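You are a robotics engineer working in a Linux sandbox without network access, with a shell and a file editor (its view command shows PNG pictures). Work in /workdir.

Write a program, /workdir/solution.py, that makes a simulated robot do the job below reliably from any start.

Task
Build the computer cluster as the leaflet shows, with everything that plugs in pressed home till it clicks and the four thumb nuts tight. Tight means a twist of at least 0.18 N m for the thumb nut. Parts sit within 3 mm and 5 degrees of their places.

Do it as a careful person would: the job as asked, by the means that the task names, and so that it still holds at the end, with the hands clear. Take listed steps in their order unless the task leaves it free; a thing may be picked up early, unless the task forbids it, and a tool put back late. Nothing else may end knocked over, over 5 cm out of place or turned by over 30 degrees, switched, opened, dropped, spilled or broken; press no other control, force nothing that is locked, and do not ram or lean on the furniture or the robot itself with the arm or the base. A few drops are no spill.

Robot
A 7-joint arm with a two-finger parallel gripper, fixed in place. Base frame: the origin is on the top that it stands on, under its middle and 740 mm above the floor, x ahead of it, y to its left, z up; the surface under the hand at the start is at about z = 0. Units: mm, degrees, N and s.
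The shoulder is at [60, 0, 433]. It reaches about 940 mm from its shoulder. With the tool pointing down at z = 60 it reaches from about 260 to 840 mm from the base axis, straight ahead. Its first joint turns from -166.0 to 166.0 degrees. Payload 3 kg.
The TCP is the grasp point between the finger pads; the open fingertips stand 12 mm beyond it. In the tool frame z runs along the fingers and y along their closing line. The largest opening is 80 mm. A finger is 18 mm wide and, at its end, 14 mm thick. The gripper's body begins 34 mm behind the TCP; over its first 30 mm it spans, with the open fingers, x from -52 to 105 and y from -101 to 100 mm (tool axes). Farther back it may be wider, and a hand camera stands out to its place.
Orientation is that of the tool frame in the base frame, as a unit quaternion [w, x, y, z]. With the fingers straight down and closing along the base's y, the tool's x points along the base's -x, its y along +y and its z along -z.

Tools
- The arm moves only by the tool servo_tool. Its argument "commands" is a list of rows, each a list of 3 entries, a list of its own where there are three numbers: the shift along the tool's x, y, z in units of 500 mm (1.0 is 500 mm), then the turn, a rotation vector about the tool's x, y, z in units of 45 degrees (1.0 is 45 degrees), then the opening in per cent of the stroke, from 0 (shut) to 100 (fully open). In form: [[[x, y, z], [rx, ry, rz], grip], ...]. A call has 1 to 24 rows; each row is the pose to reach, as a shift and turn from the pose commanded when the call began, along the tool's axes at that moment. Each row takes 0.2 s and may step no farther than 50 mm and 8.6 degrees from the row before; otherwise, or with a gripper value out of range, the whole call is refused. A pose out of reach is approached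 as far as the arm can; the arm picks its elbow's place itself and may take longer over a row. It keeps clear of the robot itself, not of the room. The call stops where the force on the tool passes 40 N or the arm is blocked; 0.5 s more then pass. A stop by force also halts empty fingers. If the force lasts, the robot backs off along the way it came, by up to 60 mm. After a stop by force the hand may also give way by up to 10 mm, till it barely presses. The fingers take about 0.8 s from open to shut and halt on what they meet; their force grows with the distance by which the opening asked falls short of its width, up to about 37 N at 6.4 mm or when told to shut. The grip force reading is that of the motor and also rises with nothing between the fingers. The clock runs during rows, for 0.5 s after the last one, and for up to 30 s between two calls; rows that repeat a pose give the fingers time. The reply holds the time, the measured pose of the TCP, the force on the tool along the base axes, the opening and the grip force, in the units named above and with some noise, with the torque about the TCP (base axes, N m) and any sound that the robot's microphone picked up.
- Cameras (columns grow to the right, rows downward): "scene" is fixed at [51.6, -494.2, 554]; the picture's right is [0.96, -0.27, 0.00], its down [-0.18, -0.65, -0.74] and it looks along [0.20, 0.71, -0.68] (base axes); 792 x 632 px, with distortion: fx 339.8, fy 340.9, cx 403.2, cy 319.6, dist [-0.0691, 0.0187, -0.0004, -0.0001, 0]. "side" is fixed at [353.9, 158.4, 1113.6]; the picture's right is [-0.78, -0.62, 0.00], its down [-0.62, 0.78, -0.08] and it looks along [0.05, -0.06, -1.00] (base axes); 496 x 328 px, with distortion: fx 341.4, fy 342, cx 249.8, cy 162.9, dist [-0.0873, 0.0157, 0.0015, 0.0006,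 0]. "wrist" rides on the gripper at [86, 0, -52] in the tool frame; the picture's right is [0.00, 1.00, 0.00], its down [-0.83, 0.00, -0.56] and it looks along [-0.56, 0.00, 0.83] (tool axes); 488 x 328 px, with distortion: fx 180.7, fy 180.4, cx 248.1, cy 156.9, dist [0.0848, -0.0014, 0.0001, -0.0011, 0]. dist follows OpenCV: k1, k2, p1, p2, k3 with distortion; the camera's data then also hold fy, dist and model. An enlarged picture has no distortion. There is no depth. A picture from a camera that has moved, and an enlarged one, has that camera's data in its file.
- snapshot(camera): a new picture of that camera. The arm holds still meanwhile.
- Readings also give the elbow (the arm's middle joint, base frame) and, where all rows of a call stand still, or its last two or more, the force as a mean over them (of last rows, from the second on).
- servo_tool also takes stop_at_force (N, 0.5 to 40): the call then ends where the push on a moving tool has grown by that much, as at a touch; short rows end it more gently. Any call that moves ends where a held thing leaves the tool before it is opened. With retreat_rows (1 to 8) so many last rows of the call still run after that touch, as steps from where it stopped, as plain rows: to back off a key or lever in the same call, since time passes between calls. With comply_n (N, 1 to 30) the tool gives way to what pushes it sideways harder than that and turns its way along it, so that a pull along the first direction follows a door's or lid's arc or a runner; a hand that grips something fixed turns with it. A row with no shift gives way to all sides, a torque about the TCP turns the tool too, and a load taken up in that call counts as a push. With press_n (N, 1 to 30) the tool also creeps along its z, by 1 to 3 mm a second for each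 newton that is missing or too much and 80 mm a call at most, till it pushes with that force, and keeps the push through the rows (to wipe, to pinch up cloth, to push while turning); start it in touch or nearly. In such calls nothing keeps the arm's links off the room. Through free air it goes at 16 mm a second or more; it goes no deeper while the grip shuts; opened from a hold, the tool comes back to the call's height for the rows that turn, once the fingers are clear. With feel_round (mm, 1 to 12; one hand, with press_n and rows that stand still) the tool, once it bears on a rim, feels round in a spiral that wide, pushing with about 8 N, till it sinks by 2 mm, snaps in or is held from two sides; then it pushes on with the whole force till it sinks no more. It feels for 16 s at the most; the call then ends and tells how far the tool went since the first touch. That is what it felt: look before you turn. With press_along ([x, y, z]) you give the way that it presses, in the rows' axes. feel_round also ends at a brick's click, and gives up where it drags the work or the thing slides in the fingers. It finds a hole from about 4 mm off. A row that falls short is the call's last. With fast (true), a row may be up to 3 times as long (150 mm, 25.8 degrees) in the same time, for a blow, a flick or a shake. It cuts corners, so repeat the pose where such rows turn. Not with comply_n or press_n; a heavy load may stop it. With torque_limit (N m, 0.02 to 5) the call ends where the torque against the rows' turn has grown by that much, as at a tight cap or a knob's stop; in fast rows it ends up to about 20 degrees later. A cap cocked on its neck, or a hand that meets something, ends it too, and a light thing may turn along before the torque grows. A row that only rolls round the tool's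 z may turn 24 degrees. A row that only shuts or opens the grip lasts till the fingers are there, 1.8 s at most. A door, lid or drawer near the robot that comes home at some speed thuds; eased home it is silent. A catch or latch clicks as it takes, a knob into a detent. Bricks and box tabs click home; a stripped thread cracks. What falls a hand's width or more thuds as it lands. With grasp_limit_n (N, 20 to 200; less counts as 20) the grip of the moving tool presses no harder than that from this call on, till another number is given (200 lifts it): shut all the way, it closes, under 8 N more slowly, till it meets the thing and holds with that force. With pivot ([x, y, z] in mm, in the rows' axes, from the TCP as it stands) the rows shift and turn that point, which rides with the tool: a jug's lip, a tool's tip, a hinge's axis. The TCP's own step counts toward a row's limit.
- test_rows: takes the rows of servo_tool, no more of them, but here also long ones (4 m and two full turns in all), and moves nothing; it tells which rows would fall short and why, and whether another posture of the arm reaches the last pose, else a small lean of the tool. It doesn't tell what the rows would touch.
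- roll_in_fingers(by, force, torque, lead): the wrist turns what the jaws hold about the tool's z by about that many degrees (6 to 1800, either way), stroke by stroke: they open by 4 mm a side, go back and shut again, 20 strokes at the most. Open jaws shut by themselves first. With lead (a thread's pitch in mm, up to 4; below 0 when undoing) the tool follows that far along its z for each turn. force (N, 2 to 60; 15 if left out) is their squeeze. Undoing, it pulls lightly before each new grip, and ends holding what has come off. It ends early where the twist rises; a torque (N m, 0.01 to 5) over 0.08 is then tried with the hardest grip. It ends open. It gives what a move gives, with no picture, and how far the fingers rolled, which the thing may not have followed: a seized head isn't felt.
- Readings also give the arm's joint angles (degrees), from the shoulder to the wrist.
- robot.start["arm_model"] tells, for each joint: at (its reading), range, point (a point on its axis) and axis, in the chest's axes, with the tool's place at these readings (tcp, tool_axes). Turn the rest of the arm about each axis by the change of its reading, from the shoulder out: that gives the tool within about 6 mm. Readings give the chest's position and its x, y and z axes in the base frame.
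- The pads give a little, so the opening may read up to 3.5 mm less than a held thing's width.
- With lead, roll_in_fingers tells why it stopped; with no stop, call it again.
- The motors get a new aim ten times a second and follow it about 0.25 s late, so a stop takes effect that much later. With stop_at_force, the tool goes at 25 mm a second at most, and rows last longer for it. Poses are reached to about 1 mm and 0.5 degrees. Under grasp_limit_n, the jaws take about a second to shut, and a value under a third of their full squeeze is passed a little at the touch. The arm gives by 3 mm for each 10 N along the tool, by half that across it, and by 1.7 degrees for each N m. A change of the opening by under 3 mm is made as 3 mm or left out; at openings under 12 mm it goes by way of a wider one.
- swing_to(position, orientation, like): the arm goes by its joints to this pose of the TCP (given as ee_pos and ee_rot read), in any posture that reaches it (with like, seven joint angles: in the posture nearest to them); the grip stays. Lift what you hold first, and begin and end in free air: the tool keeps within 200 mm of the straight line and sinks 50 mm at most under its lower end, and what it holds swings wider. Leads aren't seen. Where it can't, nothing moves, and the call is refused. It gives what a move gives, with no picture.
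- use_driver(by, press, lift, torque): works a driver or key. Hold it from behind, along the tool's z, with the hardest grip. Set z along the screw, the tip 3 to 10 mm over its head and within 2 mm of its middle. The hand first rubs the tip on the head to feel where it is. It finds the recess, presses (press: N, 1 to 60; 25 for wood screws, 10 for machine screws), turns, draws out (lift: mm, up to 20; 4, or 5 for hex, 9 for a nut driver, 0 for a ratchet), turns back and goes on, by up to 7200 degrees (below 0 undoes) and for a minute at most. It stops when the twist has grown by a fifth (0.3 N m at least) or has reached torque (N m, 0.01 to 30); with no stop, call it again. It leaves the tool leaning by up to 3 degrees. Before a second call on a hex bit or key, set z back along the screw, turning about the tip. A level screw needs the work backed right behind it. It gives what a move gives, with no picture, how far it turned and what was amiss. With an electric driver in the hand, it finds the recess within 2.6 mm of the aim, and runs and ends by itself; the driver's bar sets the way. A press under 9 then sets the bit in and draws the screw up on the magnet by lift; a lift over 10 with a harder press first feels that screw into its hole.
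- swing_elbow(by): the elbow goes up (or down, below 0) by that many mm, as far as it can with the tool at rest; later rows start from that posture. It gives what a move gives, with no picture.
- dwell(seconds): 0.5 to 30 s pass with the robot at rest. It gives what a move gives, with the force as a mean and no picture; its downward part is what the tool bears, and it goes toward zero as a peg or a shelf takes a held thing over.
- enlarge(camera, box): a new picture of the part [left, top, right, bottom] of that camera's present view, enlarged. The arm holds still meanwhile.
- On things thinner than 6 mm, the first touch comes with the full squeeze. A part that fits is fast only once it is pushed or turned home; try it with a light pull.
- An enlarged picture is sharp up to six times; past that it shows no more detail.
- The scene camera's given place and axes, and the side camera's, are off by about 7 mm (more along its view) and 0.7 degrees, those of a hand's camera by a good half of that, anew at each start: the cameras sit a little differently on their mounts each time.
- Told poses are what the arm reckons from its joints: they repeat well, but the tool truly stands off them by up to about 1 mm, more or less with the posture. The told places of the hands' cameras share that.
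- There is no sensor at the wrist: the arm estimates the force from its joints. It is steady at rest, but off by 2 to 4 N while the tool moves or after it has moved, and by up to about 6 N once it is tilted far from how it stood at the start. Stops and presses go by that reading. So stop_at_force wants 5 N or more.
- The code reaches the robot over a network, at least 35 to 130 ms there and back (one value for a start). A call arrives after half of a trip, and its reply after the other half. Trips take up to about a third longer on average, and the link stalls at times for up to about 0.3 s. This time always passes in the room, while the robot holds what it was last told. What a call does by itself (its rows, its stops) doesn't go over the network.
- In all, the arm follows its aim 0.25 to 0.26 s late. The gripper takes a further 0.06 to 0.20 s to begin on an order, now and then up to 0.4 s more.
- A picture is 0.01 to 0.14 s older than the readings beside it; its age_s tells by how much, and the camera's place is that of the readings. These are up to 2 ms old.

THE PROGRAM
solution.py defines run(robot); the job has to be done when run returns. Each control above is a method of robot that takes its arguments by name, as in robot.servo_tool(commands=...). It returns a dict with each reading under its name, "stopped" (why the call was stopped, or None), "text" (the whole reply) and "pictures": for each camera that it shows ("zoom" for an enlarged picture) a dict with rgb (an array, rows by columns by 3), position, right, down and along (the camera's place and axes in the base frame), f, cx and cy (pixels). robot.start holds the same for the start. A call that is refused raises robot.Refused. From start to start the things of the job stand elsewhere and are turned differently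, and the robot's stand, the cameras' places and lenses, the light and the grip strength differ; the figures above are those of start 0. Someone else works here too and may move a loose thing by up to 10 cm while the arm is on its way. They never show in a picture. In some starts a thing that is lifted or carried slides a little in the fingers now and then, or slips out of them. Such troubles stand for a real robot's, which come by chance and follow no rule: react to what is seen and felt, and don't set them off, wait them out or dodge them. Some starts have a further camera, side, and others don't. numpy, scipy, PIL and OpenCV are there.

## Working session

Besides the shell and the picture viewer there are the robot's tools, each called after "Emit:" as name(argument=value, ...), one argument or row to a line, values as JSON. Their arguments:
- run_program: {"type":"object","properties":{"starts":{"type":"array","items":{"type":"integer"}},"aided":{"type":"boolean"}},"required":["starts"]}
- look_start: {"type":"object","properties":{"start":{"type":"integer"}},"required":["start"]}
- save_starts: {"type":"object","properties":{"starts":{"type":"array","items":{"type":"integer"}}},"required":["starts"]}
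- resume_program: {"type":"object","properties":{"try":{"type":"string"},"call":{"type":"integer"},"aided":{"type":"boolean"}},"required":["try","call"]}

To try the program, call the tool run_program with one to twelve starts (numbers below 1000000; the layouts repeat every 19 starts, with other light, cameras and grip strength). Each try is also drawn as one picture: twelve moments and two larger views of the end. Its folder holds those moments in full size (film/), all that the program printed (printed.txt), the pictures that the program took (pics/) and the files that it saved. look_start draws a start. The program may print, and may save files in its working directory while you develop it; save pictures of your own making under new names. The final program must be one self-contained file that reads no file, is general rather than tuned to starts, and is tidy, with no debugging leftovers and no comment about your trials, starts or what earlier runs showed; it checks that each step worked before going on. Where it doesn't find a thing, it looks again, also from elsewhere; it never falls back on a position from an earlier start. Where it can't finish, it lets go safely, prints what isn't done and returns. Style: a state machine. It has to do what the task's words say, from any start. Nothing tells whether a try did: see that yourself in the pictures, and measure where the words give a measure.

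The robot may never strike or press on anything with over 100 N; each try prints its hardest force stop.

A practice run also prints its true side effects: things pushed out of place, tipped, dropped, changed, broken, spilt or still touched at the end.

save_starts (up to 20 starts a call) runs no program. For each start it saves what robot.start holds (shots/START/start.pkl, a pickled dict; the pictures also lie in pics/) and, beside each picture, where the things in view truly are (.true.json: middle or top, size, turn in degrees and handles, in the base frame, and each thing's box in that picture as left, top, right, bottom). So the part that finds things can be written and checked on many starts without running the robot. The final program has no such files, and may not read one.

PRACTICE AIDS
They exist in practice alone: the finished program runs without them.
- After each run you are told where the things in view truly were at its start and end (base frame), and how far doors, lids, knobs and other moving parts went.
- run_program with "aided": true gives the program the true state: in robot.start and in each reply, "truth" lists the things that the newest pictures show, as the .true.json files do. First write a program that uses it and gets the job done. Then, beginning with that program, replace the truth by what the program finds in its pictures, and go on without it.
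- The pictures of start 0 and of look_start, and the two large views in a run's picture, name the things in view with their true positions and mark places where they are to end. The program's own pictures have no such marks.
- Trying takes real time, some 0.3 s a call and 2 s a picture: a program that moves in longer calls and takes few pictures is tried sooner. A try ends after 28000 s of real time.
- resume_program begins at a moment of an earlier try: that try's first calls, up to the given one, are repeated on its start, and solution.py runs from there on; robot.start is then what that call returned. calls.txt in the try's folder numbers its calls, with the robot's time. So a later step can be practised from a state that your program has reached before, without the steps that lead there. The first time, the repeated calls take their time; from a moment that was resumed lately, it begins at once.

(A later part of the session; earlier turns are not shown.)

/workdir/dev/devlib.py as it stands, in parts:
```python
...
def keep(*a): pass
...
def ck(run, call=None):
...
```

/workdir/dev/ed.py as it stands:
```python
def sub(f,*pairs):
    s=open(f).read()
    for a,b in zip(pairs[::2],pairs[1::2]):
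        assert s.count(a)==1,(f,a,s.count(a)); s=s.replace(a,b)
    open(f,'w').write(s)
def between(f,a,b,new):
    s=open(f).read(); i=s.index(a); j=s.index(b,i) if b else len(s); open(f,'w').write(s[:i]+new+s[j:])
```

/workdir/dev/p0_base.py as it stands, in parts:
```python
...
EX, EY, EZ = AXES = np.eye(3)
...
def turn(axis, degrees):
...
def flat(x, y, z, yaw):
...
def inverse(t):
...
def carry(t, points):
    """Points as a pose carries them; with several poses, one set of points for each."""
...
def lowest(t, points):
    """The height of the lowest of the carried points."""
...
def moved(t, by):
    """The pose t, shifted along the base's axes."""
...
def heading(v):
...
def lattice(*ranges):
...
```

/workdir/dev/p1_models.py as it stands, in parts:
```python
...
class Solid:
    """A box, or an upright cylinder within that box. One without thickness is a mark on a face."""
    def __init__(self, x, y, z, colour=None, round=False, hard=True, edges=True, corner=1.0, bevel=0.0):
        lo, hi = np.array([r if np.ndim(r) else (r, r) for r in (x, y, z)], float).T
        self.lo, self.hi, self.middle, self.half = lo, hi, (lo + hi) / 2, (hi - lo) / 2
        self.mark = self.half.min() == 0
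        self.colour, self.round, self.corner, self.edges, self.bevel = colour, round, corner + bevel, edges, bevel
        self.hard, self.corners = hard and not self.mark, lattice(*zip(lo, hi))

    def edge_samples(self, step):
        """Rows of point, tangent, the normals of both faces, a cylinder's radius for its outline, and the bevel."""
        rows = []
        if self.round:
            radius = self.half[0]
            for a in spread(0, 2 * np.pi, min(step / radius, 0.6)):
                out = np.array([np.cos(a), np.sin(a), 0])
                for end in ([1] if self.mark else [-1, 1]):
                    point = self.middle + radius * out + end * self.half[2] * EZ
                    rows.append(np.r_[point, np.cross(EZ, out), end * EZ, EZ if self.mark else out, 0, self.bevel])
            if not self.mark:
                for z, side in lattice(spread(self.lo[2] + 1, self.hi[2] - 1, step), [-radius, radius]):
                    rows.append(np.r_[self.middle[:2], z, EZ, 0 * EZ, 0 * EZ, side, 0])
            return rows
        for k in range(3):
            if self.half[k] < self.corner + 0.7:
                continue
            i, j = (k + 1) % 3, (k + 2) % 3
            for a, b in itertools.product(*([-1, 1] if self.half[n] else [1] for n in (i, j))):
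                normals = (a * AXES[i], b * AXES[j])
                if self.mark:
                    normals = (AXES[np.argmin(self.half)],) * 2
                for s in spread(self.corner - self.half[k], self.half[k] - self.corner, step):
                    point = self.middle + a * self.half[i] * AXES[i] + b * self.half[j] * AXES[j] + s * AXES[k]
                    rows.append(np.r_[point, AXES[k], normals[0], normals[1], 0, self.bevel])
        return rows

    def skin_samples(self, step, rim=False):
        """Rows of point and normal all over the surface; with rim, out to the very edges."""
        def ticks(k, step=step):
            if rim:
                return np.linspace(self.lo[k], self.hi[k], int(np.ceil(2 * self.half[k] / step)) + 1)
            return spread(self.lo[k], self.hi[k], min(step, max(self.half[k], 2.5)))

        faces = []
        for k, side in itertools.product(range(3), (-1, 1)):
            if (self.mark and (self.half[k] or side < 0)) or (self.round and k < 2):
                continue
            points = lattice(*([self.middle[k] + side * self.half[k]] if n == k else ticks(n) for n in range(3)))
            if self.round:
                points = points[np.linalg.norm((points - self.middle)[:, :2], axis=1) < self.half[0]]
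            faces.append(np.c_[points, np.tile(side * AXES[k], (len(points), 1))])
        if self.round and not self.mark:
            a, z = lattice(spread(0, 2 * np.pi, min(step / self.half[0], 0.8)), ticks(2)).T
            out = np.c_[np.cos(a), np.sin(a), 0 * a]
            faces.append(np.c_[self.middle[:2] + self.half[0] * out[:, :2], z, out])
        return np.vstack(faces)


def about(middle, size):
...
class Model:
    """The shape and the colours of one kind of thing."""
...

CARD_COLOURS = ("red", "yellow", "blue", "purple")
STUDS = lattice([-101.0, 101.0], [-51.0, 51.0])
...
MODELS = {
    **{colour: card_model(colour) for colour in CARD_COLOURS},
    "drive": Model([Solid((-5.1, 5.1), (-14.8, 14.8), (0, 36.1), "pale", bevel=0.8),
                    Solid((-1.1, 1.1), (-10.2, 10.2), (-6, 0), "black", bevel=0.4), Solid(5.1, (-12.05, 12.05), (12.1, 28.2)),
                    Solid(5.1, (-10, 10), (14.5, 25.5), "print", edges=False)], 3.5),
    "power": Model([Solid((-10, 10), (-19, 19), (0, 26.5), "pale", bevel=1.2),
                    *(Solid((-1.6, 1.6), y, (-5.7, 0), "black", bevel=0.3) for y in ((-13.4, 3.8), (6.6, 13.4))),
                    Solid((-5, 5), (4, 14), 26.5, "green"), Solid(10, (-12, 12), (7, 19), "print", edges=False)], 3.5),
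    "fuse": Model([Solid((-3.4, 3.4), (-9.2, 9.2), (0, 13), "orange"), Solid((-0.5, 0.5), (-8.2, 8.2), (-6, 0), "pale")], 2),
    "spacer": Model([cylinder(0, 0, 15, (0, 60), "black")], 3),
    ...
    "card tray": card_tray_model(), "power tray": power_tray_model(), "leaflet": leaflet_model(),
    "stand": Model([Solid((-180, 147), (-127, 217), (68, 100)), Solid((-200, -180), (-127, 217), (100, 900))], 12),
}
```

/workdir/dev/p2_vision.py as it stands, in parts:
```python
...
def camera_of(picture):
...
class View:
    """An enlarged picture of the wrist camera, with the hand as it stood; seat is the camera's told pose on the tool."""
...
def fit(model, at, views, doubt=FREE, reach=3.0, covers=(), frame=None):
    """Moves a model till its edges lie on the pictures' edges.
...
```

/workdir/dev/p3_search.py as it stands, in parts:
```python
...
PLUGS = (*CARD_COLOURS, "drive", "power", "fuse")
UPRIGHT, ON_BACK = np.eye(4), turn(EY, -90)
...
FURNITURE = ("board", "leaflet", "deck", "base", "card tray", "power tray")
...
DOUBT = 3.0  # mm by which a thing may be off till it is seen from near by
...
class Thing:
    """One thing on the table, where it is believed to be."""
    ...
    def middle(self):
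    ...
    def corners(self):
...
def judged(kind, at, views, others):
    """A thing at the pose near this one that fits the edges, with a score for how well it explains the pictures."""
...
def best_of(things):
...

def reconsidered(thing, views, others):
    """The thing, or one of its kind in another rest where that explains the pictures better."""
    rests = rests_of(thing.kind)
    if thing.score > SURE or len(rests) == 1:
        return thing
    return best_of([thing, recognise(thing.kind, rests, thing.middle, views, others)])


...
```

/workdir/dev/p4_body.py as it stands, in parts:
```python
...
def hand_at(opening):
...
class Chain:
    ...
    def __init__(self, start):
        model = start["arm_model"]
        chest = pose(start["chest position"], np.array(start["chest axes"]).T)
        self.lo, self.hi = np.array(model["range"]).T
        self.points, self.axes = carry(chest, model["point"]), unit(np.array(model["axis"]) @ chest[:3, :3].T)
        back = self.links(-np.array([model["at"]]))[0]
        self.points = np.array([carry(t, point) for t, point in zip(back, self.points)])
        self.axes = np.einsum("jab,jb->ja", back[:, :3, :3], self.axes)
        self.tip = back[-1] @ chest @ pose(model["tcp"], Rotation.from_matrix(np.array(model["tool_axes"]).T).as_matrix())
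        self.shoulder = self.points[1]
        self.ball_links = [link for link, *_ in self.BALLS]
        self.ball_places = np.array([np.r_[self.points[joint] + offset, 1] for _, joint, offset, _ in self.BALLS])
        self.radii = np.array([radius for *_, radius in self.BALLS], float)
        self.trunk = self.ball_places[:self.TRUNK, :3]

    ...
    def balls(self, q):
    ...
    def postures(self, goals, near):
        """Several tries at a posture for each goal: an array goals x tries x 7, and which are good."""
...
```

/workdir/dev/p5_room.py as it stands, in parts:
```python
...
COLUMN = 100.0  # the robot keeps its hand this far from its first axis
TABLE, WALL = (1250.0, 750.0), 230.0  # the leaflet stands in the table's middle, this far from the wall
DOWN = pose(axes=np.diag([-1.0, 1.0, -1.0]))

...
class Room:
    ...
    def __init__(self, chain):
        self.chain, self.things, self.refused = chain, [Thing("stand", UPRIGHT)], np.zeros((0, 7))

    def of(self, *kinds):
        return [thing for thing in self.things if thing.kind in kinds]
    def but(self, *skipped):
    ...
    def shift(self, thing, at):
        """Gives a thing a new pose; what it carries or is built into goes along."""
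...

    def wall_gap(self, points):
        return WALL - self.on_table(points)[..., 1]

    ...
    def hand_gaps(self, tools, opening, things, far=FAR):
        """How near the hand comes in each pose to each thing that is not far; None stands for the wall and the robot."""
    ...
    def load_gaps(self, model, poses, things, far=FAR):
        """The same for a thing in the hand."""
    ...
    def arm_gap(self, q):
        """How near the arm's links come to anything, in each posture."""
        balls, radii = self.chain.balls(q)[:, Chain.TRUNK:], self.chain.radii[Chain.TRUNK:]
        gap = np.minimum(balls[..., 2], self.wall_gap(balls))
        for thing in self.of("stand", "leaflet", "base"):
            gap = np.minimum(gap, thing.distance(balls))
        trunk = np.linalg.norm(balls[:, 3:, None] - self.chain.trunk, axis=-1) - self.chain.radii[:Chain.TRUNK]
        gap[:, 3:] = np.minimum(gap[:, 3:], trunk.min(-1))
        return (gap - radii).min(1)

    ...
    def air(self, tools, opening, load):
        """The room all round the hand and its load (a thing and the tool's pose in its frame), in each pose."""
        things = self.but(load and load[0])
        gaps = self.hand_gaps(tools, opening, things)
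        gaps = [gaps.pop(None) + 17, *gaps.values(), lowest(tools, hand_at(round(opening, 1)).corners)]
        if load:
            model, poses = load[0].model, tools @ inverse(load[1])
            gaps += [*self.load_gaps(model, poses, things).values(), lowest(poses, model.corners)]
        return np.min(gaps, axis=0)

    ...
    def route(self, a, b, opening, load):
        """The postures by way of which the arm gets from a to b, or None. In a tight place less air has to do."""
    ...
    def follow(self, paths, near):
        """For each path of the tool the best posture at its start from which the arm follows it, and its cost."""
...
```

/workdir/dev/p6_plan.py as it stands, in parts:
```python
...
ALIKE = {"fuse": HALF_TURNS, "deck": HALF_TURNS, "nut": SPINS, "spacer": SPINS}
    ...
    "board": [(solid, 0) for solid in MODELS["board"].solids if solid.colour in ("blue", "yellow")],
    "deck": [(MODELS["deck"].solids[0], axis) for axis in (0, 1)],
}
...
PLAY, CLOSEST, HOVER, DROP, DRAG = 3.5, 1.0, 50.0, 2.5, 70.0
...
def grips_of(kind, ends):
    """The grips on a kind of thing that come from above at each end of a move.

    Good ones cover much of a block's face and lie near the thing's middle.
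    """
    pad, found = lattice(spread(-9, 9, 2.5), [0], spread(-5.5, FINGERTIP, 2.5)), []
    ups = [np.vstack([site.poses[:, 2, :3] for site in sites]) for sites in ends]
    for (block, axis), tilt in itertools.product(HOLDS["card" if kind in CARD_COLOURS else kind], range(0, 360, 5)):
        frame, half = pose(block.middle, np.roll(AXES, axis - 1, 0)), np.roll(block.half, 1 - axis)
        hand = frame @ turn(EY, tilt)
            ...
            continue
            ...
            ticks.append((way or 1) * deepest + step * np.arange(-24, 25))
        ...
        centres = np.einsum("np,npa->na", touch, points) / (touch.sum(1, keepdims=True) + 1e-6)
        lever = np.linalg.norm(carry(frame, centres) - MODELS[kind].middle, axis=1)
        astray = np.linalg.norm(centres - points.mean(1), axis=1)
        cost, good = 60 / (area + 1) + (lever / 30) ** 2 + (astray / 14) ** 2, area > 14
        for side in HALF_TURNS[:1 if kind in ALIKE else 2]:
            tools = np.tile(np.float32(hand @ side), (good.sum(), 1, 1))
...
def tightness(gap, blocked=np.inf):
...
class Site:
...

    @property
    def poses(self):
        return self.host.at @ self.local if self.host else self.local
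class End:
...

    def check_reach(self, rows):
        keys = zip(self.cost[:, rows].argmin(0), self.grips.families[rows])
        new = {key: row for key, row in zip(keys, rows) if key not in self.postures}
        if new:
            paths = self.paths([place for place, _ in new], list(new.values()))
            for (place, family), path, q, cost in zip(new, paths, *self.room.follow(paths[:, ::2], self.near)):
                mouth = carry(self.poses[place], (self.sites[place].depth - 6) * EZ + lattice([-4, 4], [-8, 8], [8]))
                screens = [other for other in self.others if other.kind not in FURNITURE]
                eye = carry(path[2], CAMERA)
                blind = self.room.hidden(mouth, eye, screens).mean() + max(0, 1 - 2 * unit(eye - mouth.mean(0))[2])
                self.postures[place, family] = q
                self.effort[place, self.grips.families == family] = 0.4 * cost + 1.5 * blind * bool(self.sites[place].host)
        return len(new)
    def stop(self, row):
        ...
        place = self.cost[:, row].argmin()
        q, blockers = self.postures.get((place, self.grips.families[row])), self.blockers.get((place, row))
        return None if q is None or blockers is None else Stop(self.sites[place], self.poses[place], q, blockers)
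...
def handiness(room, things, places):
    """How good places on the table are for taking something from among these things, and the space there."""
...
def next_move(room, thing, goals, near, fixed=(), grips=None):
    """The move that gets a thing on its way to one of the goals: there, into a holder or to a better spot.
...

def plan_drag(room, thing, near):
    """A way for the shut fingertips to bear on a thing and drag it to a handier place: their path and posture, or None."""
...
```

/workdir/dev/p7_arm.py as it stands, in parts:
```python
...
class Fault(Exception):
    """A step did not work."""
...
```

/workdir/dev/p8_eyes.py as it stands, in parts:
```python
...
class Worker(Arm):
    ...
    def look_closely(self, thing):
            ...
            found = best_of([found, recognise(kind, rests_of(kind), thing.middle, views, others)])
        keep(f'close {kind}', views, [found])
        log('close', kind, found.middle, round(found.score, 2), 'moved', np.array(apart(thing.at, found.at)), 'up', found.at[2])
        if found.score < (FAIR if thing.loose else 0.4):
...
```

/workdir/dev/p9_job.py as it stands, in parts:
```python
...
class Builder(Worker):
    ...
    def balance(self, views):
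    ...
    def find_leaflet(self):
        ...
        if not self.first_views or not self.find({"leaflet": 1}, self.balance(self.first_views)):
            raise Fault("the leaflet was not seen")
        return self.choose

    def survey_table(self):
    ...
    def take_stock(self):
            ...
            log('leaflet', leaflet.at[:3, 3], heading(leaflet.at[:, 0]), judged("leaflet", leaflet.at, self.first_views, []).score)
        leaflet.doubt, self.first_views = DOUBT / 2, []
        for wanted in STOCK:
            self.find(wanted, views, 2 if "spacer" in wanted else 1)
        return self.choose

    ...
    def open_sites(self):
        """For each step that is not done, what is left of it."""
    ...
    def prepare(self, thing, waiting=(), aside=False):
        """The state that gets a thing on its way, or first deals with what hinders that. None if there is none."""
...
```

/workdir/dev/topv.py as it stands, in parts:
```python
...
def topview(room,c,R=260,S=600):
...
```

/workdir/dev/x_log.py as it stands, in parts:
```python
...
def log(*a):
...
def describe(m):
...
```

View /workdir/pics/k.png

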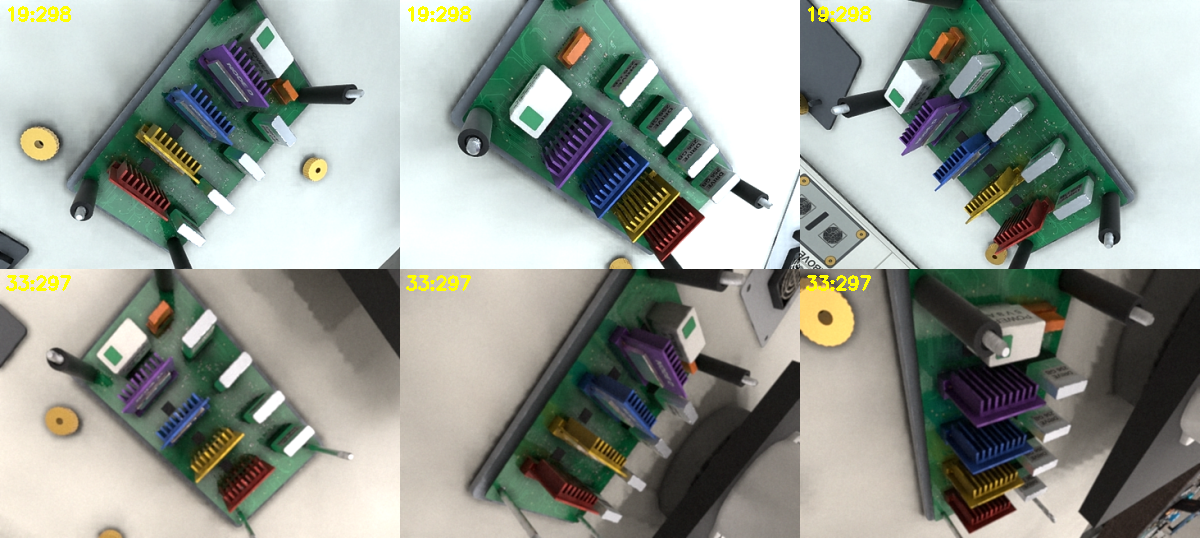

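```bash
cd /workdir/dev; mkdir -p bak024 && cp p*.py bak024/; cat > /tmp/e1.py <<'P'
from ed import *
sub('p1_models.py',
 '''        self.hard, self.corners = hard and not self.mark, lattice(*zip(lo, hi))
''','''        self.hard, self.corners = hard and not self.mark, lattice(*zip(lo, hi))
        self.facing = -1 if self.middle[np.argmin(self.half)] < 0 else 1
''',
 'normals = (AXES[np.argmin(self.half)],) * 2','normals = (self.facing * AXES[np.argmin(self.half)],) * 2',
 '(self.half[k] or side < 0)','(self.half[k] or side != self.facing)',
 '''(-6, 0), "black", bevel=0.4), Solid(5.1, (-12.05, 12.05), (12.1, 28.2)),
                    Solid(5.1, (-10, 10), (14.5, 25.5), "print", edges=False)], 3.5),''',
 '''(-6, 0), "black", bevel=0.4),
                    *(Solid(x, (-12.05, 12.05), (12.1, 28.2)) for x in (-5.1, 5.1)),
                    *(Solid(x, (-10, 10), (14.5, 25.5), "print", edges=False) for x in (-5.1, 5.1))], 3.5),''',
 '''26.5, "green"), Solid(10, (-12, 12), (7, 19), "print", edges=False)], 3.5),''',
 '''26.5, "green"),
                    *(Solid(x, (-12, 12), (7, 19), "print", edges=False) for x in (-10, 10))], 3.5),''')
sub('p3_search.py','''def reconsidered(''','''def reversals(thing):
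    """The poses in which a plug-in part looks much the same: end for end, and the power module also back to front."""
    centre = shift(z=thing.model.solids[0].middle[2])
    axes = AXES if thing.kind == "power" else [EX] * (thing.kind in PLUGS)
    return [thing.at @ centre @ turn(axis, 180) @ inverse(centre) for axis in axes]


def reconsidered(''')
sub('p8_eyes.py','''        keep(f'close {kind}', views, [found])
''','''        found = best_of([found, *(judged(kind, at, views, others) for at in reversals(found))])
        keep(f'close {kind}', views, [found])
''')
sub('p4_body.py','''        self.lo, self.hi = np.array(model["range"]).T
''','''        self.lo, self.hi = np.array(model["range"]).T
        self.lo[3] = max(self.lo[3], STRETCHED)
''','''HOME = ''','''STRETCHED = 32.0  # the elbow's reading with the arm all but straight
HOME = ''')
sub('p6_plan.py',
 '''"deck": [(MODELS["deck"].solids[0], axis) for axis in (0, 1)],''','''"deck": [(MODELS["deck"].solids[0], 0)],''',
 '''    Good ones cover much of a block's face and lie near the thing's middle.
''','''    Good ones cover much of a block's face and lie near the thing's middle; a plate has to hang in balance.
''',
 '''        lever = np.linalg.norm(carry(frame, centres) - MODELS[kind].middle, axis=1)
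''','''        lever = np.linalg.norm((carry(frame, centres) - MODELS[kind].middle) * [1, 5 if kind in FURNITURE else 1, 1], axis=1)
''',
 'HALF_TURNS[:1 if kind in ALIKE else 2]','HALF_TURNS[:1 if kind in ALIKE and axis < 2 else 2]')
between('p6_plan.py','''    def check_reach(self, rows):''','''                mouth = carry(''','''    def check_reach(self, rows):
        """Checks the first of some grips, and those whose direction is new; each stands for all of its direction."""
        keys, families = list(zip(self.cost[:, rows].argmin(0), rows)), self.grips.families
        known = {(place, families[row]) for place, row in self.postures}
        new = [key for key in keys if key not in self.postures and (key == keys[0] or (key[0], families[key[1]]) not in known)]
        if new:
            paths = self.paths(*map(list, zip(*new)))
            for (place, row), path, q, cost in zip(new, paths, *self.room.follow(paths[:, ::2], self.near)):
''')
sub('p6_plan.py','''                self.postures[place, family] = q
                self.effort[place, self.grips.families == family] =''','''                self.postures[place, row] = q
                self.effort[place, families == families[row]] =''',
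 'self.postures.get((place, self.grips.families[row]))','self.postures.get((place, row))')
P
PYTHONPATH=. python3 /tmp/e1.py; sed -n '/def check_reach/,/^Stop/p' p6_plan.py; cat topv.py; sed -n 30,60p devlib.py; sed -n 1,60p p2_vision.py | grep -n "def \|class " ; sed -n '/^class View/,/def project/p' p2_vision.py
```

```text
    def check_reach(self, rows):
        """Checks the first of some grips, and those whose direction is new; each stands for all of its direction."""
        keys, families = list(zip(self.cost[:, rows].argmin(0), rows)), self.grips.families
        known = {(place, families[row]) for place, row in self.postures}
        new = [key for key in keys if key not in self.postures and (key == keys[0] or (key[0], families[key[1]]) not in known)]
        if new:
            paths = self.paths(*map(list, zip(*new)))
            for (place, row), path, q, cost in zip(new, paths, *self.room.follow(paths[:, ::2], self.near)):
                mouth = carry(self.poses[place], (self.sites[place].depth - 6) * EZ + lattice([-4, 4], [-8, 8], [8]))
                screens = [other for other in self.others if other.kind not in FURNITURE]
                eye = carry(path[2], CAMERA)
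                blind = self.room.hidden(mouth, eye, screens).mean() + max(0, 1 - 2 * unit(eye - mouth.mean(0))[2])
                self.postures[place, row] = q
                self.effort[place, families == families[row]] = 0.4 * cost + 1.5 * blind * bool(self.sites[place].host)
        return len(new)

    def stop(self, row):
        """The best way to use this grip, or None if that has yet to be checked."""
        place = self.cost[:, row].argmin()
        q, blockers = self.postures.get((place, row)), self.blockers.get((place, row))
        return None if q is None or blockers is None else Stop(self.sites[place], self.poses[place], q, blockers)


Stop = namedtuple("Stop", "site at q blockers")
from devlib import *
def topview(room,c,R=260,S=600):
    s=S/(2*R); im=np.full((S,S,3),255,'u1'); P=lambda p:np.c_[S/2+(p[:,0]-c[0])*s,S/2-(p[:,1]-c[1])*s].astype(np.int32)
    for t in room.things:
        for so in t.model.solids:
            if so.hard: cv2.polylines(im,[cv2.convexHull(P(carry(t.at,so.corners)))],True,(0,0,0),1)
        cv2.putText(im,t.kind,tuple(P(t.middle[None])[0]),0,.45,(0,0,255),1)
        if t.kind in PLUGS: cv2.arrowedLine(im,tuple(P(t.middle[None])[0]),tuple(P(carry(t.at,[[0,0,-20]]))[0]),(255,0,0),1)
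    for b,r in zip(room.chain.trunk,room.chain.radii): cv2.circle(im,tuple(P(b[None])[0]),int(r*s),(0,160,0),1)
    return im
if __name__=='__main__':
  ims=[]
  for run,kind,p in(('024_start32','blue',(185,90)),('024_start21','drive',(131,229))):
    b=ck(run); r=b.room; t=min(r.of(kind),key=lambda t:np.linalg.norm(t.middle[:2]-p)); print(t.middle,t.at[:3,2],t.moves,len(t.failed))
    ims.append(topview(r,t.middle))
    why(r,t,free_spots(r,t,0,None),6)
  cv2.imwrite('/workdir/pics/k.png',np.hstack(ims))
def run_dir(s): return sorted(d for d in glob.glob(f'/workdir/runs/0*_start{s}') if os.path.exists(d+'/fine.pkl'))[-1]
def chain_for(s): return Chain(pickle.load(open(f'/workdir/shots/{s%19}/start.pkl','rb')))
def truth(s):
    seen={}
    for f in sorted(glob.glob(f'/workdir/shots/{s%19}/pics/*.true.json')):
        for t in json.load(open(f))['things']: seen[(t['name'],tuple(t['centre']))]=t
    K={'carrier':'board','fan':'deck'}
    for t in seen.values(): n=t['name'].replace(' computer card','').replace('plug-in ','').split()[0]; t['kind']=K.get(n,n)
    return list(seen.values())

class Up(pickle.Unpickler):
    def persistent_load(self, p):
        return MODELS[p[1]] if p[0] == 'model' else globals()[p[1]] if p[0] == 'class' else None
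def ck(run, call=None):
    fs=sorted(glob.glob(f'/workdir/runs/{run}/ck/{call if call is not None else "*"}_*.pkl'),key=lambda f:(int(os.path.basename(f).split('_')[0]),f))
    b,state,calls,_=Up(open(fs[-1],'rb')).load(); return b
def mark(*a): pass
def describe(m):
    out = f'{m.cost:.1f} w{m.width:.0f} tcp{np.round(m.grip[:3,3]).astype(int)} -> {m.stops[-1].site.use}'
    for st in m.stops:
        tool = st.at @ m.grip; out += f' {np.degrees(np.arccos(-tool[2,2].clip(-1,1)))*np.sign(tool[2,0]+1e-3):.0f}° {st.at[:3,3].round()}'
    return out
def kept(run,n):
    ds,fitted,room=pickle.load(open(glob.glob(f'/workdir/runs/{run}/k/{n:04d}_*')[0],'rb')); out=[]
    for d in ds:
        v=View.__new__(View); v.__dict__.update(d); v.hand=hand_at(round(d.get('opening',80),1)); v.known=[]; v.prepare(d.get('white'),lambda p,e: np.zeros(len(p),bool)); out.append(v)
    return out,fitted,room
def why(room,t,sites,n=10,here=True):
    ends=[[Site("here",None,guises(t))],sites]
    g=grips_of(t.kind,ends)
    for sites in ends:
16:def within(value, bounds, soft):
20:def camera_of(picture):
25:class View:
28:    def __init__(self, picture, tool, opening, seat, mount):
36:    def aim(self, mount):
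41:    def prepare(self, white, hidden):
45:    def discount(self, known):
49:    def project(self, points):
53:    def inside(self, pixels, margin=2):
56:    def shows(self, point, radius):
59:    def sees(self, points, covers):
class View:
    """An enlarged picture of the wrist camera, with the hand as it stood; seat is the camera's told pose on the tool."""

    def __init__(self, picture, tool, opening, seat, mount):
        self.rgb, self.f = picture["rgb"], picture["f"]
        self.centre = np.array([picture["cx"], picture["cy"]]) - 0.5
        self.size = np.array(self.rgb.shape[1::-1])
        self.tool, self.told, self.opening, self.hand = tool, tool @ seat, opening, hand_at(round(opening, 1))
        self.aim(mount)
        self.white, self.known, self.hidden, self.maps = None, [], None, {}

    def aim(self, mount):
        """Takes account of how the camera truly sits on its mount."""
        self.camera = self.told @ mount
        self.eye, self.axes = self.camera[:3, 3], self.camera[:3, :3]

    def prepare(self, white, hidden):
        """Sets the table's colour, and the test for which places the room's fixtures hide."""
        self.white, self.hidden, self.maps = white, hidden, {}

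    def discount(self, known):
        """Sets the things whose colours are not to count for any other."""
        self.known, self.maps = known, {key: found for key, found in self.maps.items() if key[0] in ("edges", "clear") and key[1]}

    def project(self, points):
```

```bash
cd /workdir/dev; ls ../runs/024_start19/pics | head -8; ls ../runs/024_start19/pics | wc -l; cat ../runs/024_start19/pics/$(ls ../runs/024_start19/pics | grep zoom | grep json | head -1) | head -c 700; echo; sed -n 20,24p p2_vision.py; sed -n 49,70p p2_vision.py; ./lg.sh 024_start19 0 130 110 | grep -v travel | head -12; ls ../runs | grep -E "^02[34]"| tr '\n' ' '
```

```text
000_scene.json
000_scene.png
000_side.json
000_side.png
000_wrist.json
000_wrist.png
004_zoom.json
004_zoom.png
938
{"position": [400.3, 100.4, 530.4], "right": [-0.2834, 0.959, -0.0006], "down": [0.7954, 0.2354, 0.5586], "along": [0.5359, 0.1578, -0.8295], "f": 356.9, "cx": 449.5, "cy": 293.6, "age_s": 0.115}
def camera_of(picture):
    axes = np.array([picture[k] for k in ("right", "down", "along")]).T
    return pose(picture["position"], Rotation.from_matrix(axes).as_matrix())


    def project(self, points):
        c = (points - self.eye) @ self.axes
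        return c[..., :2] / np.maximum(c[..., 2:], 1) * self.f + self.centre

    def inside(self, pixels, margin=2):
        return ((pixels >= margin) & (pixels <= self.size - 1 - margin)).all(-1)

    def shows(self, point, radius):
        return self.inside(self.project(point), -radius * self.scale(point))

    def sees(self, points, covers):
        """Which points neither the hand nor one of some things hides."""
        seen = np.ones(len(points), bool)
        for cover, place in [(self.hand, self.tool), *((other.model, other.at) for other in covers)]:
            back = inverse(place)
            seen[seen] = ~cover.hides(carry(back, points[seen]), carry(back, self.eye))
        return seen

    def ground(self, pixels, z):
        """Where the rays through these pixels meet the level z."""
        ray = np.insert((pixels - self.centre) / self.f, 2, 1, axis=-1) @ self.axes.T
        return self.eye + ray * ((z - self.eye[2]) / np.minimum(ray[..., 2:], -1e-3))
=rise 0 =find_leaflet 1
hunt [('leaflet', [716.0, -221.0, 93.0], 0.41), ('leaflet', [646.0, 220.0, 93.0], 0.17)] =take_stock 17
[1] board [623.89 275.53 13.34] 0.7934729516046108
calib [-0.13 1.7 10.67 -0.04 0.13 -0.16] 0.08647689002046485 [0.89 0.84 0.83 0.86 0.87 0.84 0.86 0.8]
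leaflet [623.85 -127.24 1.13] -134.86962255041195 0.373924583138461
leaflet [621.83 -125.67 0.91] -133.97272736386253 0.3770218607856259
hunt [('deck', [189.0, -112.0, 12.0], 0.63)]
hunt [('base', [447.0, 47.0, 44.0], 0.56), ('base', [331.0, -215.0, 45.0], 0.27)]
hunt [('card tray', [736.0, 162.0, 7.0], 0.79)]
hunt [('power tray', [340.0, -222.0, 9.0], 0.71)]
hunt [('red', [587.0, -33.0, 7.0], 0.77)]
hunt [('yellow', [647.0, 68.0, 14.0], 0.67)]
023_start1 023_start11 023_start12 023_start14 023_start4 023_start9 024_start19 024_start21 024_start22 024_start23 024_start24 024_start25 024_start27 024_start32 024_start33 024_start34 024_start35 024_start36 
```

```bash
cd /workdir/dev; cat > z.py <<'P'
from devlib import *
M=Model([Solid((-625,625),(-520,230),(-20,0),edges=False),Solid((-625,625),(-520,230),0)],15)
def survey_views(run,b,last):
    out=[]
    for f in sorted(glob.glob(f'/workdir/runs/{run}/pics/*_zoom.json'),key=lambda f:int(os.path.basename(f).split('_')[0])):
        if int(os.path.basename(f).split('_')[0])>last: break
        p=json.load(open(f))
        if p['position'][2]<500: continue
        p['rgb']=cv2.imread(f[:-4]+'png')[...,::-1].copy()
        v=View(p,camera_of(p)@inverse(b.seat),80,b.seat,b.mount); v.prepare(b.white,b.room.hidden); out.append(v)
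    return out
if __name__=='__main__':
  for run in sorted(os.listdir('/workdir/runs')):
    if not run.startswith(tuple(sys.argv[1:])) or not os.path.exists(f'/workdir/runs/{run}/ck'): continue
    calls=sorted(int(os.path.basename(f).split('_')[0]) for f in glob.glob(f'/workdir/runs/{run}/ck/*')); c=[x for x in calls if x>40][0]
    b=ck(run,c); vs=survey_views(run,b,c); t=time.time()
    l=b.room.of('leaflet')[0].at; T=flat(*l[:2,3],0,heading(l[:,0]))
    res=[fit(M,T@flat(0,y,0,yaw),vs,(20,20,.01,.01,.01,2),10,b.room.of('leaflet','stand')) for y,yaw in lattice([-10,0,10],[-2.4,-1.2,0,1.2,2.4])]
    res.sort(key=lambda r:-r[1])
    print(run,len(vs),f'{time.time()-t:.0f}s leaflet yaw {heading(T[:,0]):.1f}',' | '.join(f'{s:.2f} yaw {heading(at[:,0]):.2f} wall {carry(at,[0,230,0])@at[:3,1]:.1f} dy {carry(inverse(T)@at,[0,230,0])[1]:.0f}' for at,s in res[:1]+res[2:3]+res[6:7]),flush=True)
P
python3 z.py 024 023
```

```text
023_start1 71 6s leaflet yaw -89.9 0.60 yaw -89.89 wall 746.5 dy 235 | 0.60 yaw -89.89 wall 746.5 dy 235 | 0.60 yaw -89.89 wall 746.5 dy 235
023_start11 63 6s leaflet yaw -90.6 0.29 yaw -89.82 wall 739.4 dy 231 | 0.29 yaw -89.84 wall 739.3 dy 231 | 0.29 yaw -89.84 wall 739.2 dy 231
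023_start12 69 5s leaflet yaw -87.5 0.62 yaw -89.81 wall 747.6 dy 234 | 0.60 yaw -89.85 wall 747.0 dy 234 | 0.60 yaw -89.85 wall 747.0 dy 234
023_start14 70 7s leaflet yaw -89.4 0.47 yaw -89.79 wall 746.7 dy 209 | 0.42 yaw -89.99 wall 748.0 dy 210 | 0.38 yaw -89.80 wall 750.8 dy 213
023_start4 61 9s leaflet yaw -89.8 0.35 yaw -89.75 wall 743.3 dy 220 | 0.35 yaw -89.72 wall 743.3 dy 220 | 0.31 yaw -89.70 wall 747.7 dy 225
023_start9 72 8s leaflet yaw -87.3 0.51 yaw -90.03 wall 748.0 dy 231 | 0.51 yaw -90.03 wall 748.0 dy 231 | 0.47 yaw -89.79 wall 750.3 dy 233
024_start19 74 8s leaflet yaw -134.0 0.61 yaw -134.95 wall 747.5 dy 219 | 0.61 yaw -134.94 wall 747.5 dy 219 | 0.61 yaw -134.95 wall 747.5 dy 219
024_start21 71 7s leaflet yaw -92.2 0.39 yaw -89.97 wall 747.9 dy 222 | 0.39 yaw -89.73 wall 746.7 dy 221 | 0.38 yaw -90.06 wall 748.5 dy 223
024_start22 69 7s leaflet yaw -88.3 0.54 yaw -89.94 wall 747.7 dy 214 | 0.54 yaw -89.94 wall 747.7 dy 214 | 0.45 yaw -89.92 wall 752.7 dy 219
024_start23 68 8s leaflet yaw -89.7 0.40 yaw -90.25 wall 744.9 dy 222 | 0.40 yaw -90.25 wall 744.8 dy 222 | 0.39 yaw -90.29 wall 745.0 dy 223
024_start24 67 6s leaflet yaw -88.6 0.20 yaw -90.11 wall 746.4 dy 225 | 0.19 yaw -90.11 wall 746.5 dy 225 | 0.18 yaw -88.28 wall 737.8 dy 214
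024_start25 71 6s leaflet yaw -89.7 0.57 yaw -89.71 wall 747.3 dy 241 | 0.57 yaw -89.71 wall 747.3 dy 241 | 0.57 yaw -89.71 wall 747.3 dy 241
024_start27 66 5s leaflet yaw -136.0 0.48 yaw -135.18 wall 746.7 dy 233 | 0.48 yaw -135.18 wall 746.7 dy 233 | 0.48 yaw -135.17 wall 746.7 dy 233
024_start32 69 6s leaflet yaw -87.7 0.57 yaw -90.01 wall 746.1 dy 233 | 0.57 yaw -89.99 wall 746.4 dy 233 | 0.57 yaw -90.01 wall 746.1 dy 233
024_start33 70 7s leaflet yaw -89.2 0.43 yaw -89.75 wall 748.0 dy 215 | 0.42 yaw -89.74 wall 747.3 dy 214 | 0.39 yaw -89.51 wall 750.0 dy 217
024_start34 66 6s leaflet yaw -133.5 0.44 yaw -135.05 wall 696.7 dy 241 | 0.44 yaw -135.04 wall 696.7 dy 241 | 0.44 yaw -135.04 wall 696.7 dy 241
024_start35 70 6s leaflet yaw -88.3 0.62 yaw -89.94 wall 748.4 dy 240 | 0.62 yaw -89.94 wall 748.4 dy 240 | 0.62 yaw -89.94 wall 748.4 dy 240
024_start36 70 6s leaflet yaw -89.8 0.46 yaw -90.05 wall 746.3 dy 224 | 0.28 yaw -90.05 wall 746.3 dy 224 | 0.24 yaw -90.37 wall 747.8 dy 226
```

```bash
cd /workdir/dev; cat > /tmp/e1.py <<'P'
from ed import *
sub('p1_models.py','''CARD_COLOURS = (''','''TABLE, WALL = (1250.0, 750.0), 230.0  # the leaflet stands near the table's middle, about this far from the wall
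CARD_COLOURS = (''',
'''    "stand": Model(''','''    "table": Model([Solid(about(0, TABLE[0]), (WALL - TABLE[1], WALL), z, edges=z == 0) for z in ((-20, 0), 0)], 15),
    "stand": Model(''')
sub('p5_room.py','''TABLE, WALL = (1250.0, 750.0), 230.0  # the leaflet stands in the table's middle, this far from the wall
''','',
'''        self.chain, self.things, self.refused = chain, [Thing("stand", UPRIGHT)], np.zeros((0, 7))
''','''        self.chain, self.things, self.refused = chain, [Thing("stand", UPRIGHT)], np.zeros((0, 7))
        self.table = None
''')
between('p5_room.py','''    @property
    def table(self):''','''    def wall_gap(''','''    def guess_table(self):
        """The table's frame lies about at the middle of the leaflet's lower edge, with y towards the wall."""
        at = self.of("leaflet")[0].at
        self.table = flat(*at[:2, 3], 0, heading(at[:, 0]))

    def fit_table(self, views):
        """Fits the table's outline to some pictures: first the edge at the wall, then the sides."""
        for offsets in (lattice([0], [-15, 0, 15], [0], np.linspace(-2.4, 2.4, 5)), lattice([-25, 0, 25], [0], [0], [0])):
            fits = [fit(MODELS["table"], self.table @ flat(*offset), views, (20, 20, 0.01, 0.01, 0.01, 2), 10, self.things)
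                    for offset in offsets]
            at, support = max(fits, key=lambda found: found[1])
            self.table = at if support > 0.15 else self.table
            log('table', at[:3, 3], heading(at[:, 0]), support)

    def on_table(self, points):
        return 0 * points if self.table is None else carry(inverse(self.table), points)

''')
sub('p5_room.py','gap = np.minimum(balls[..., 2], self.wall_gap(balls))','gap = np.minimum(balls[..., 2], self.wall_gap(balls) - 8)',
'''        gaps = self.hand_gaps(tools, opening, things)
        gaps = [gaps.pop(None) + 17, *gaps.values(), lowest(tools, hand_at(round(opening, 1)).corners)]
''','''        gaps, corners = self.hand_gaps(tools, opening, things), carry(tools, hand_at(round(opening, 1)).corners)
        gaps = [gaps.pop(None) + 17, *gaps.values(), np.minimum(corners[..., 2], self.wall_gap(corners) + 6).min(1)]
''')
between('p6_plan.py','def plan_drag(',None,'''def fingertip_poses(thing, lean):
    """Poses in which the shut fingertips bear on a thing's top, with the hand leaning so far to any side."""
    top, tools = thing.middle * [1, 1, 0] + thing.corners[:, 2].max() * EZ, []
    for yaw, roll in lattice(range(0, 360 if lean else 1, 15), range(0, 360, 15)):
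        tool = turn(EZ, yaw) @ turn(EY, lean) @ turn(EZ, roll) @ DOWN
        tips = carry(tool, np.vstack([finger.corners for finger in hand_at(0.0).fingers]))
        touch = top - tool[:3, 2] * [1, 1, 0] * thing.model.radius / 3
        tools.append(moved(tool, touch - tips[tips[:, 2] < tips[:, 2].min() + 1].mean(0)))
    return np.array(tools)


def plan_drag(room, thing, near):
    """A way for the shut fingertips to drag a thing to a handier place: their path and posture, or None."""
    def gaps(tools):
        return np.min([*room.hand_gaps(tools, 0.0, others, 12).values(), lowest(tools, hand_at(0.0).corners) - 1], axis=0)

    others, ends = room.but(thing), []
    for yaw in range(0, 360, 15):
        places = np.outer(np.linspace(0, DRAG, 15), turn(EZ, yaw)[:3, 0])
        runs = room.load_gaps(thing.model, np.array([moved(thing.at, by) for by in places]), others).values()
        ends.append(places[np.all([gap > min(gap[0] - 1, 2) for gap in runs], axis=0).cumprod().sum() - 1])
    worth = handiness(room, room.of("stand", "leaflet", "base"), thing.middle * [1, 1, 0] + [0 * EZ, *ends])[0]
    gains = worth[1:] - worth[0] + np.linalg.norm(ends, axis=1) / DRAG
    for lean in (0, 15, 30, 42, 52, 62):
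        tools = fingertip_poses(thing, lean)
        tools = tools[np.argsort(-gaps(tools))[:60]]
        for k in np.argsort(-gains)[:min(8, (gains > 0.4).sum())]:
            paths = np.array([[moved(tool, by) for by in (HOVER / 2 * EZ, 10 * EZ, 0 * EZ, ends[k] / 2, ends[k])] for tool in tools])
            cost = tightness(gaps(paths.reshape(-1, 4, 4)).reshape(len(tools), -1).min(1) - 0.5)
            if cost.min() < np.inf:
                q, effort = room.follow(paths[:, ::2], near)
                if (cost + effort).min() < np.inf:
                    return paths[np.argmin(cost + 0.4 * effort)], q[np.argmin(cost + 0.4 * effort)]
    return None


''')
sub('p9_job.py','''            raise Fault("the leaflet was not seen")
''','''            raise Fault("the leaflet was not seen")
        self.room.guess_table()
''',
'''        leaflet.doubt, self.first_views = DOUBT / 2, []
''','''        leaflet.doubt, self.first_views = DOUBT / 2, []
        self.room.guess_table()
        self.room.fit_table(views)
''')
P
PYTHONPATH=. python3 /tmp/e1.py; cp z.py t_table.py; cat > z.py <<'P'
from t_table import *
def fresh(run,call=None):
    b=ck(run,call); r=b.room; r.chain.lo[3]=STRETCHED; r.guess_table(); keepthings=r.things; r.things=r.of('stand','leaflet')
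    calls=sorted(int(os.path.basename(f).split('_')[0]) for f in glob.glob(f'/workdir/runs/{run}/ck/*')); r.fit_table(survey_views(run,b,[x for x in calls if x>40][0])); r.things=keepthings
    return b
if __name__=='__main__':
  for run,kind,p in(('024_start32','blue',(185,90)),('024_start21','drive',(131,229))):
    b=fresh(run); r=b.room; t=min(r.of(kind),key=lambda t:np.linalg.norm(t.middle[:2]-p))
    for it in range(4):
        t0=time.time(); res=plan_drag(r,t,b.q)
        if not res: print('none',time.time()-t0); break
        path,q=res; print(t.middle,f'{time.time()-t0:.1f}s','z',path[2][:3,2],'by',(path[-1]-path[2])[:3,3],'gap',{k and k.kind:g.min().round(1) for k,g in r.hand_gaps(path,0.,r.but(t),12).items()},'route',r.route(b.q,q,0.,None) is not None)
        t.at=moved(t.at,(path[-1]-path[2])[:3,3])
        goals=[s for k,s in b.open_sites()[0] if k==kind][:1]; m=next_move(r,t,goals,b.q,(t,))
        print('  then',m and describe(m))
        if m: break
P
cp z.py t_fresh.py; python3 z.py
```

```text
table [516.12  48.17  -0.  ] -90.00819543951884 0.5726625777804689
table [516.13  48.2   -0.  ] -90.0087857790096 0.5738351260595158
none 18.72086000442505
table [517.82 150.96  -0.01] -89.97321896741988 0.3899402398441312
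table [516.   150.87  -0.03] -89.72249392397711 0.3890328098072327
[130.83 228.29   5.17] 3.9s z [ 0.33 -0.58 -0.74] by [ 0. 70.  0.] gap {None: np.float64(30.0), 'stand': np.float64(7.5), 'board': np.float64(30.0), 'base': np.float64(9.5)} route True
  then 7.0 w30 tcp[11  0 31] -> holder 50° [124. 285.   5.] -40° [ 422. -227.   16.]
```

```bash
cd /workdir/dev; cat > z.py <<'P'
from t_fresh import *
from topv import topview
b=fresh('024_start32'); r=b.room; t=r.of('blue')[0]; print(t.middle,t.at[:3,2],t.at[2,:3],t.corners[:,2].max())
cv2.imwrite('/workdir/pics/k2.png',topview(r,t.middle+[60,0,0]))
others=r.but(t)
for lean in (0,15,30,36,42,47,52,62,70):
    tools=fingertip_poses(t,lean); G=r.hand_gaps(tools,0.,others,12); G['floor']=lowest(tools,hand_at(0.).corners)-1
    g=np.min(list(G.values()),axis=0); ks=np.argsort(-g)[:3]
    q,e=r.follow(tools[ks][:,None],b.q)
    print(lean,[(tools[k][:3,2].round(2).tolist(),{(x if isinstance(x,str) else x and x.kind):float(v[k].round(1)) for x,v in G.items() if v[k]<8}) for k in ks[:2]],e)
P
python3 z.py 2>&1 | cut -c1-260; python3 - <<'P'
import cv2,numpy as np
a=cv2.imread('/workdir/pics/k2.png'); s=cv2.imread('/workdir/runs/024_start32/pics/000_scene.png'); s=cv2.resize(s,(int(s.shape[1]*600/s.shape[0]),600))
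cv2.imwrite('/workdir/pics/k.png',np.hstack([a,s]))
P
```

```text
table [516.12  48.17  -0.  ] -90.00819543951884 0.5726625777804689
table [516.13  48.2   -0.  ] -90.0087857790096 0.5738351260595158
[184.53  89.45   7.91] [-0.97  0.24  0.  ] [1. 0. 0.] 15.861603885998473
0 [([0.0, 0.0, -1.0], {None: -3.9, 'stand': -15.1, 'red': 5.7}), ([0.0, 0.0, -1.0], {None: -14.5, 'stand': -15.3, 'yellow': 3.7})] [2.21 2.21 2.21]
15 [([-0.22, 0.13, -0.97], {None: 3.3, 'stand': -8.5, 'red': -1.3, 'yellow': -7.4}), ([-0.25, -0.07, -0.97], {None: 3.7, 'stand': -6.4, 'base': 2.6, 'red': 3.0, 'yellow': -9.9})] [1.57 1.29 1.35]
30 [([-0.5, 0.0, -0.87], {'stand': -5.9, 'board': -2.4, 'base': 6.5, 'red': 6.7, 'yellow': 5.7, 'purple': 5.1}), ([-0.48, 0.13, -0.87], {'stand': -2.5, 'board': -6.1, 'base': 3.7, 'red': 0.9, 'purple': -4.3})] [1.87 1.63 1.45]
36 [([-0.59, 0.0, -0.81], {None: -1.0, 'stand': 5.4, 'board': 0.3, 'base': 0.6, 'red': 3.5, 'yellow': 7.2, 'purple': 3.7}), ([-0.42, 0.42, -0.81], {None: -3.9, 'board': -5.4, 'base': -6.2, 'yellow': -3.2})] [0.95 1.58 1.75]
42 [([-0.33, 0.58, -0.74], {None: -4.1, 'stand': 0.9, 'board': -1.6, 'base': -3.8, 'yellow': -6.5, 'floor': -6.6}), ([-0.67, 0.0, -0.74], {'board': -5.1, 'base': -7.1, 'red': -5.8, 'yellow': -2.4, 'purple': -1.7})] [1.62 0.73 1.53]
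47 [([-0.63, 0.37, -0.68], {None: 1.5, 'board': 0.5, 'base': -4.0, 'red': -1.6, 'yellow': -7.9, 'purple': 4.7}), ([-0.63, 0.37, -0.68], {None: -2.5, 'board': -7.0, 'base': -8.3, 'yellow': -8.4, 'purple': -0.3, 'floor': 7.1})] [0.74 0.77 1.35]
52 [([-0.68, 0.39, -0.62], {None: 1.1, 'board': -1.8, 'base': 1.5, 'red': -8.2, 'yellow': -7.8, 'purple': 2.5}), ([-0.56, 0.56, -0.62], {None: 2.9, 'board': -10.5, 'base': -10.4, 'yellow': 2.6, 'purple': 7.2, 'floor': -8.8})] [0.6  1.48  inf]
62 [([-0.62, 0.62, -0.47], {None: -9.6, 'board': -12.1, 'base': -7.4, 'red': 1.1, 'yellow': -6.0, 'purple': 1.1, 'floor': -10.6}), ([0.23, -0.85, -0.47], {'stand': -19.8, 'base': -17.3, 'floor': 1.5})] [inf inf inf]
70 [([0.24, -0.91, -0.34], {'stand': -14.8, 'base': -9.2, 'drive': 2.5, 'floor': -8.2}), ([-0.0, -0.94, -0.34], {'stand': -15.4, 'board': 1.8, 'base': -17.0, 'drive': 1.0, 'floor': -8.3})] [inf inf inf]
```

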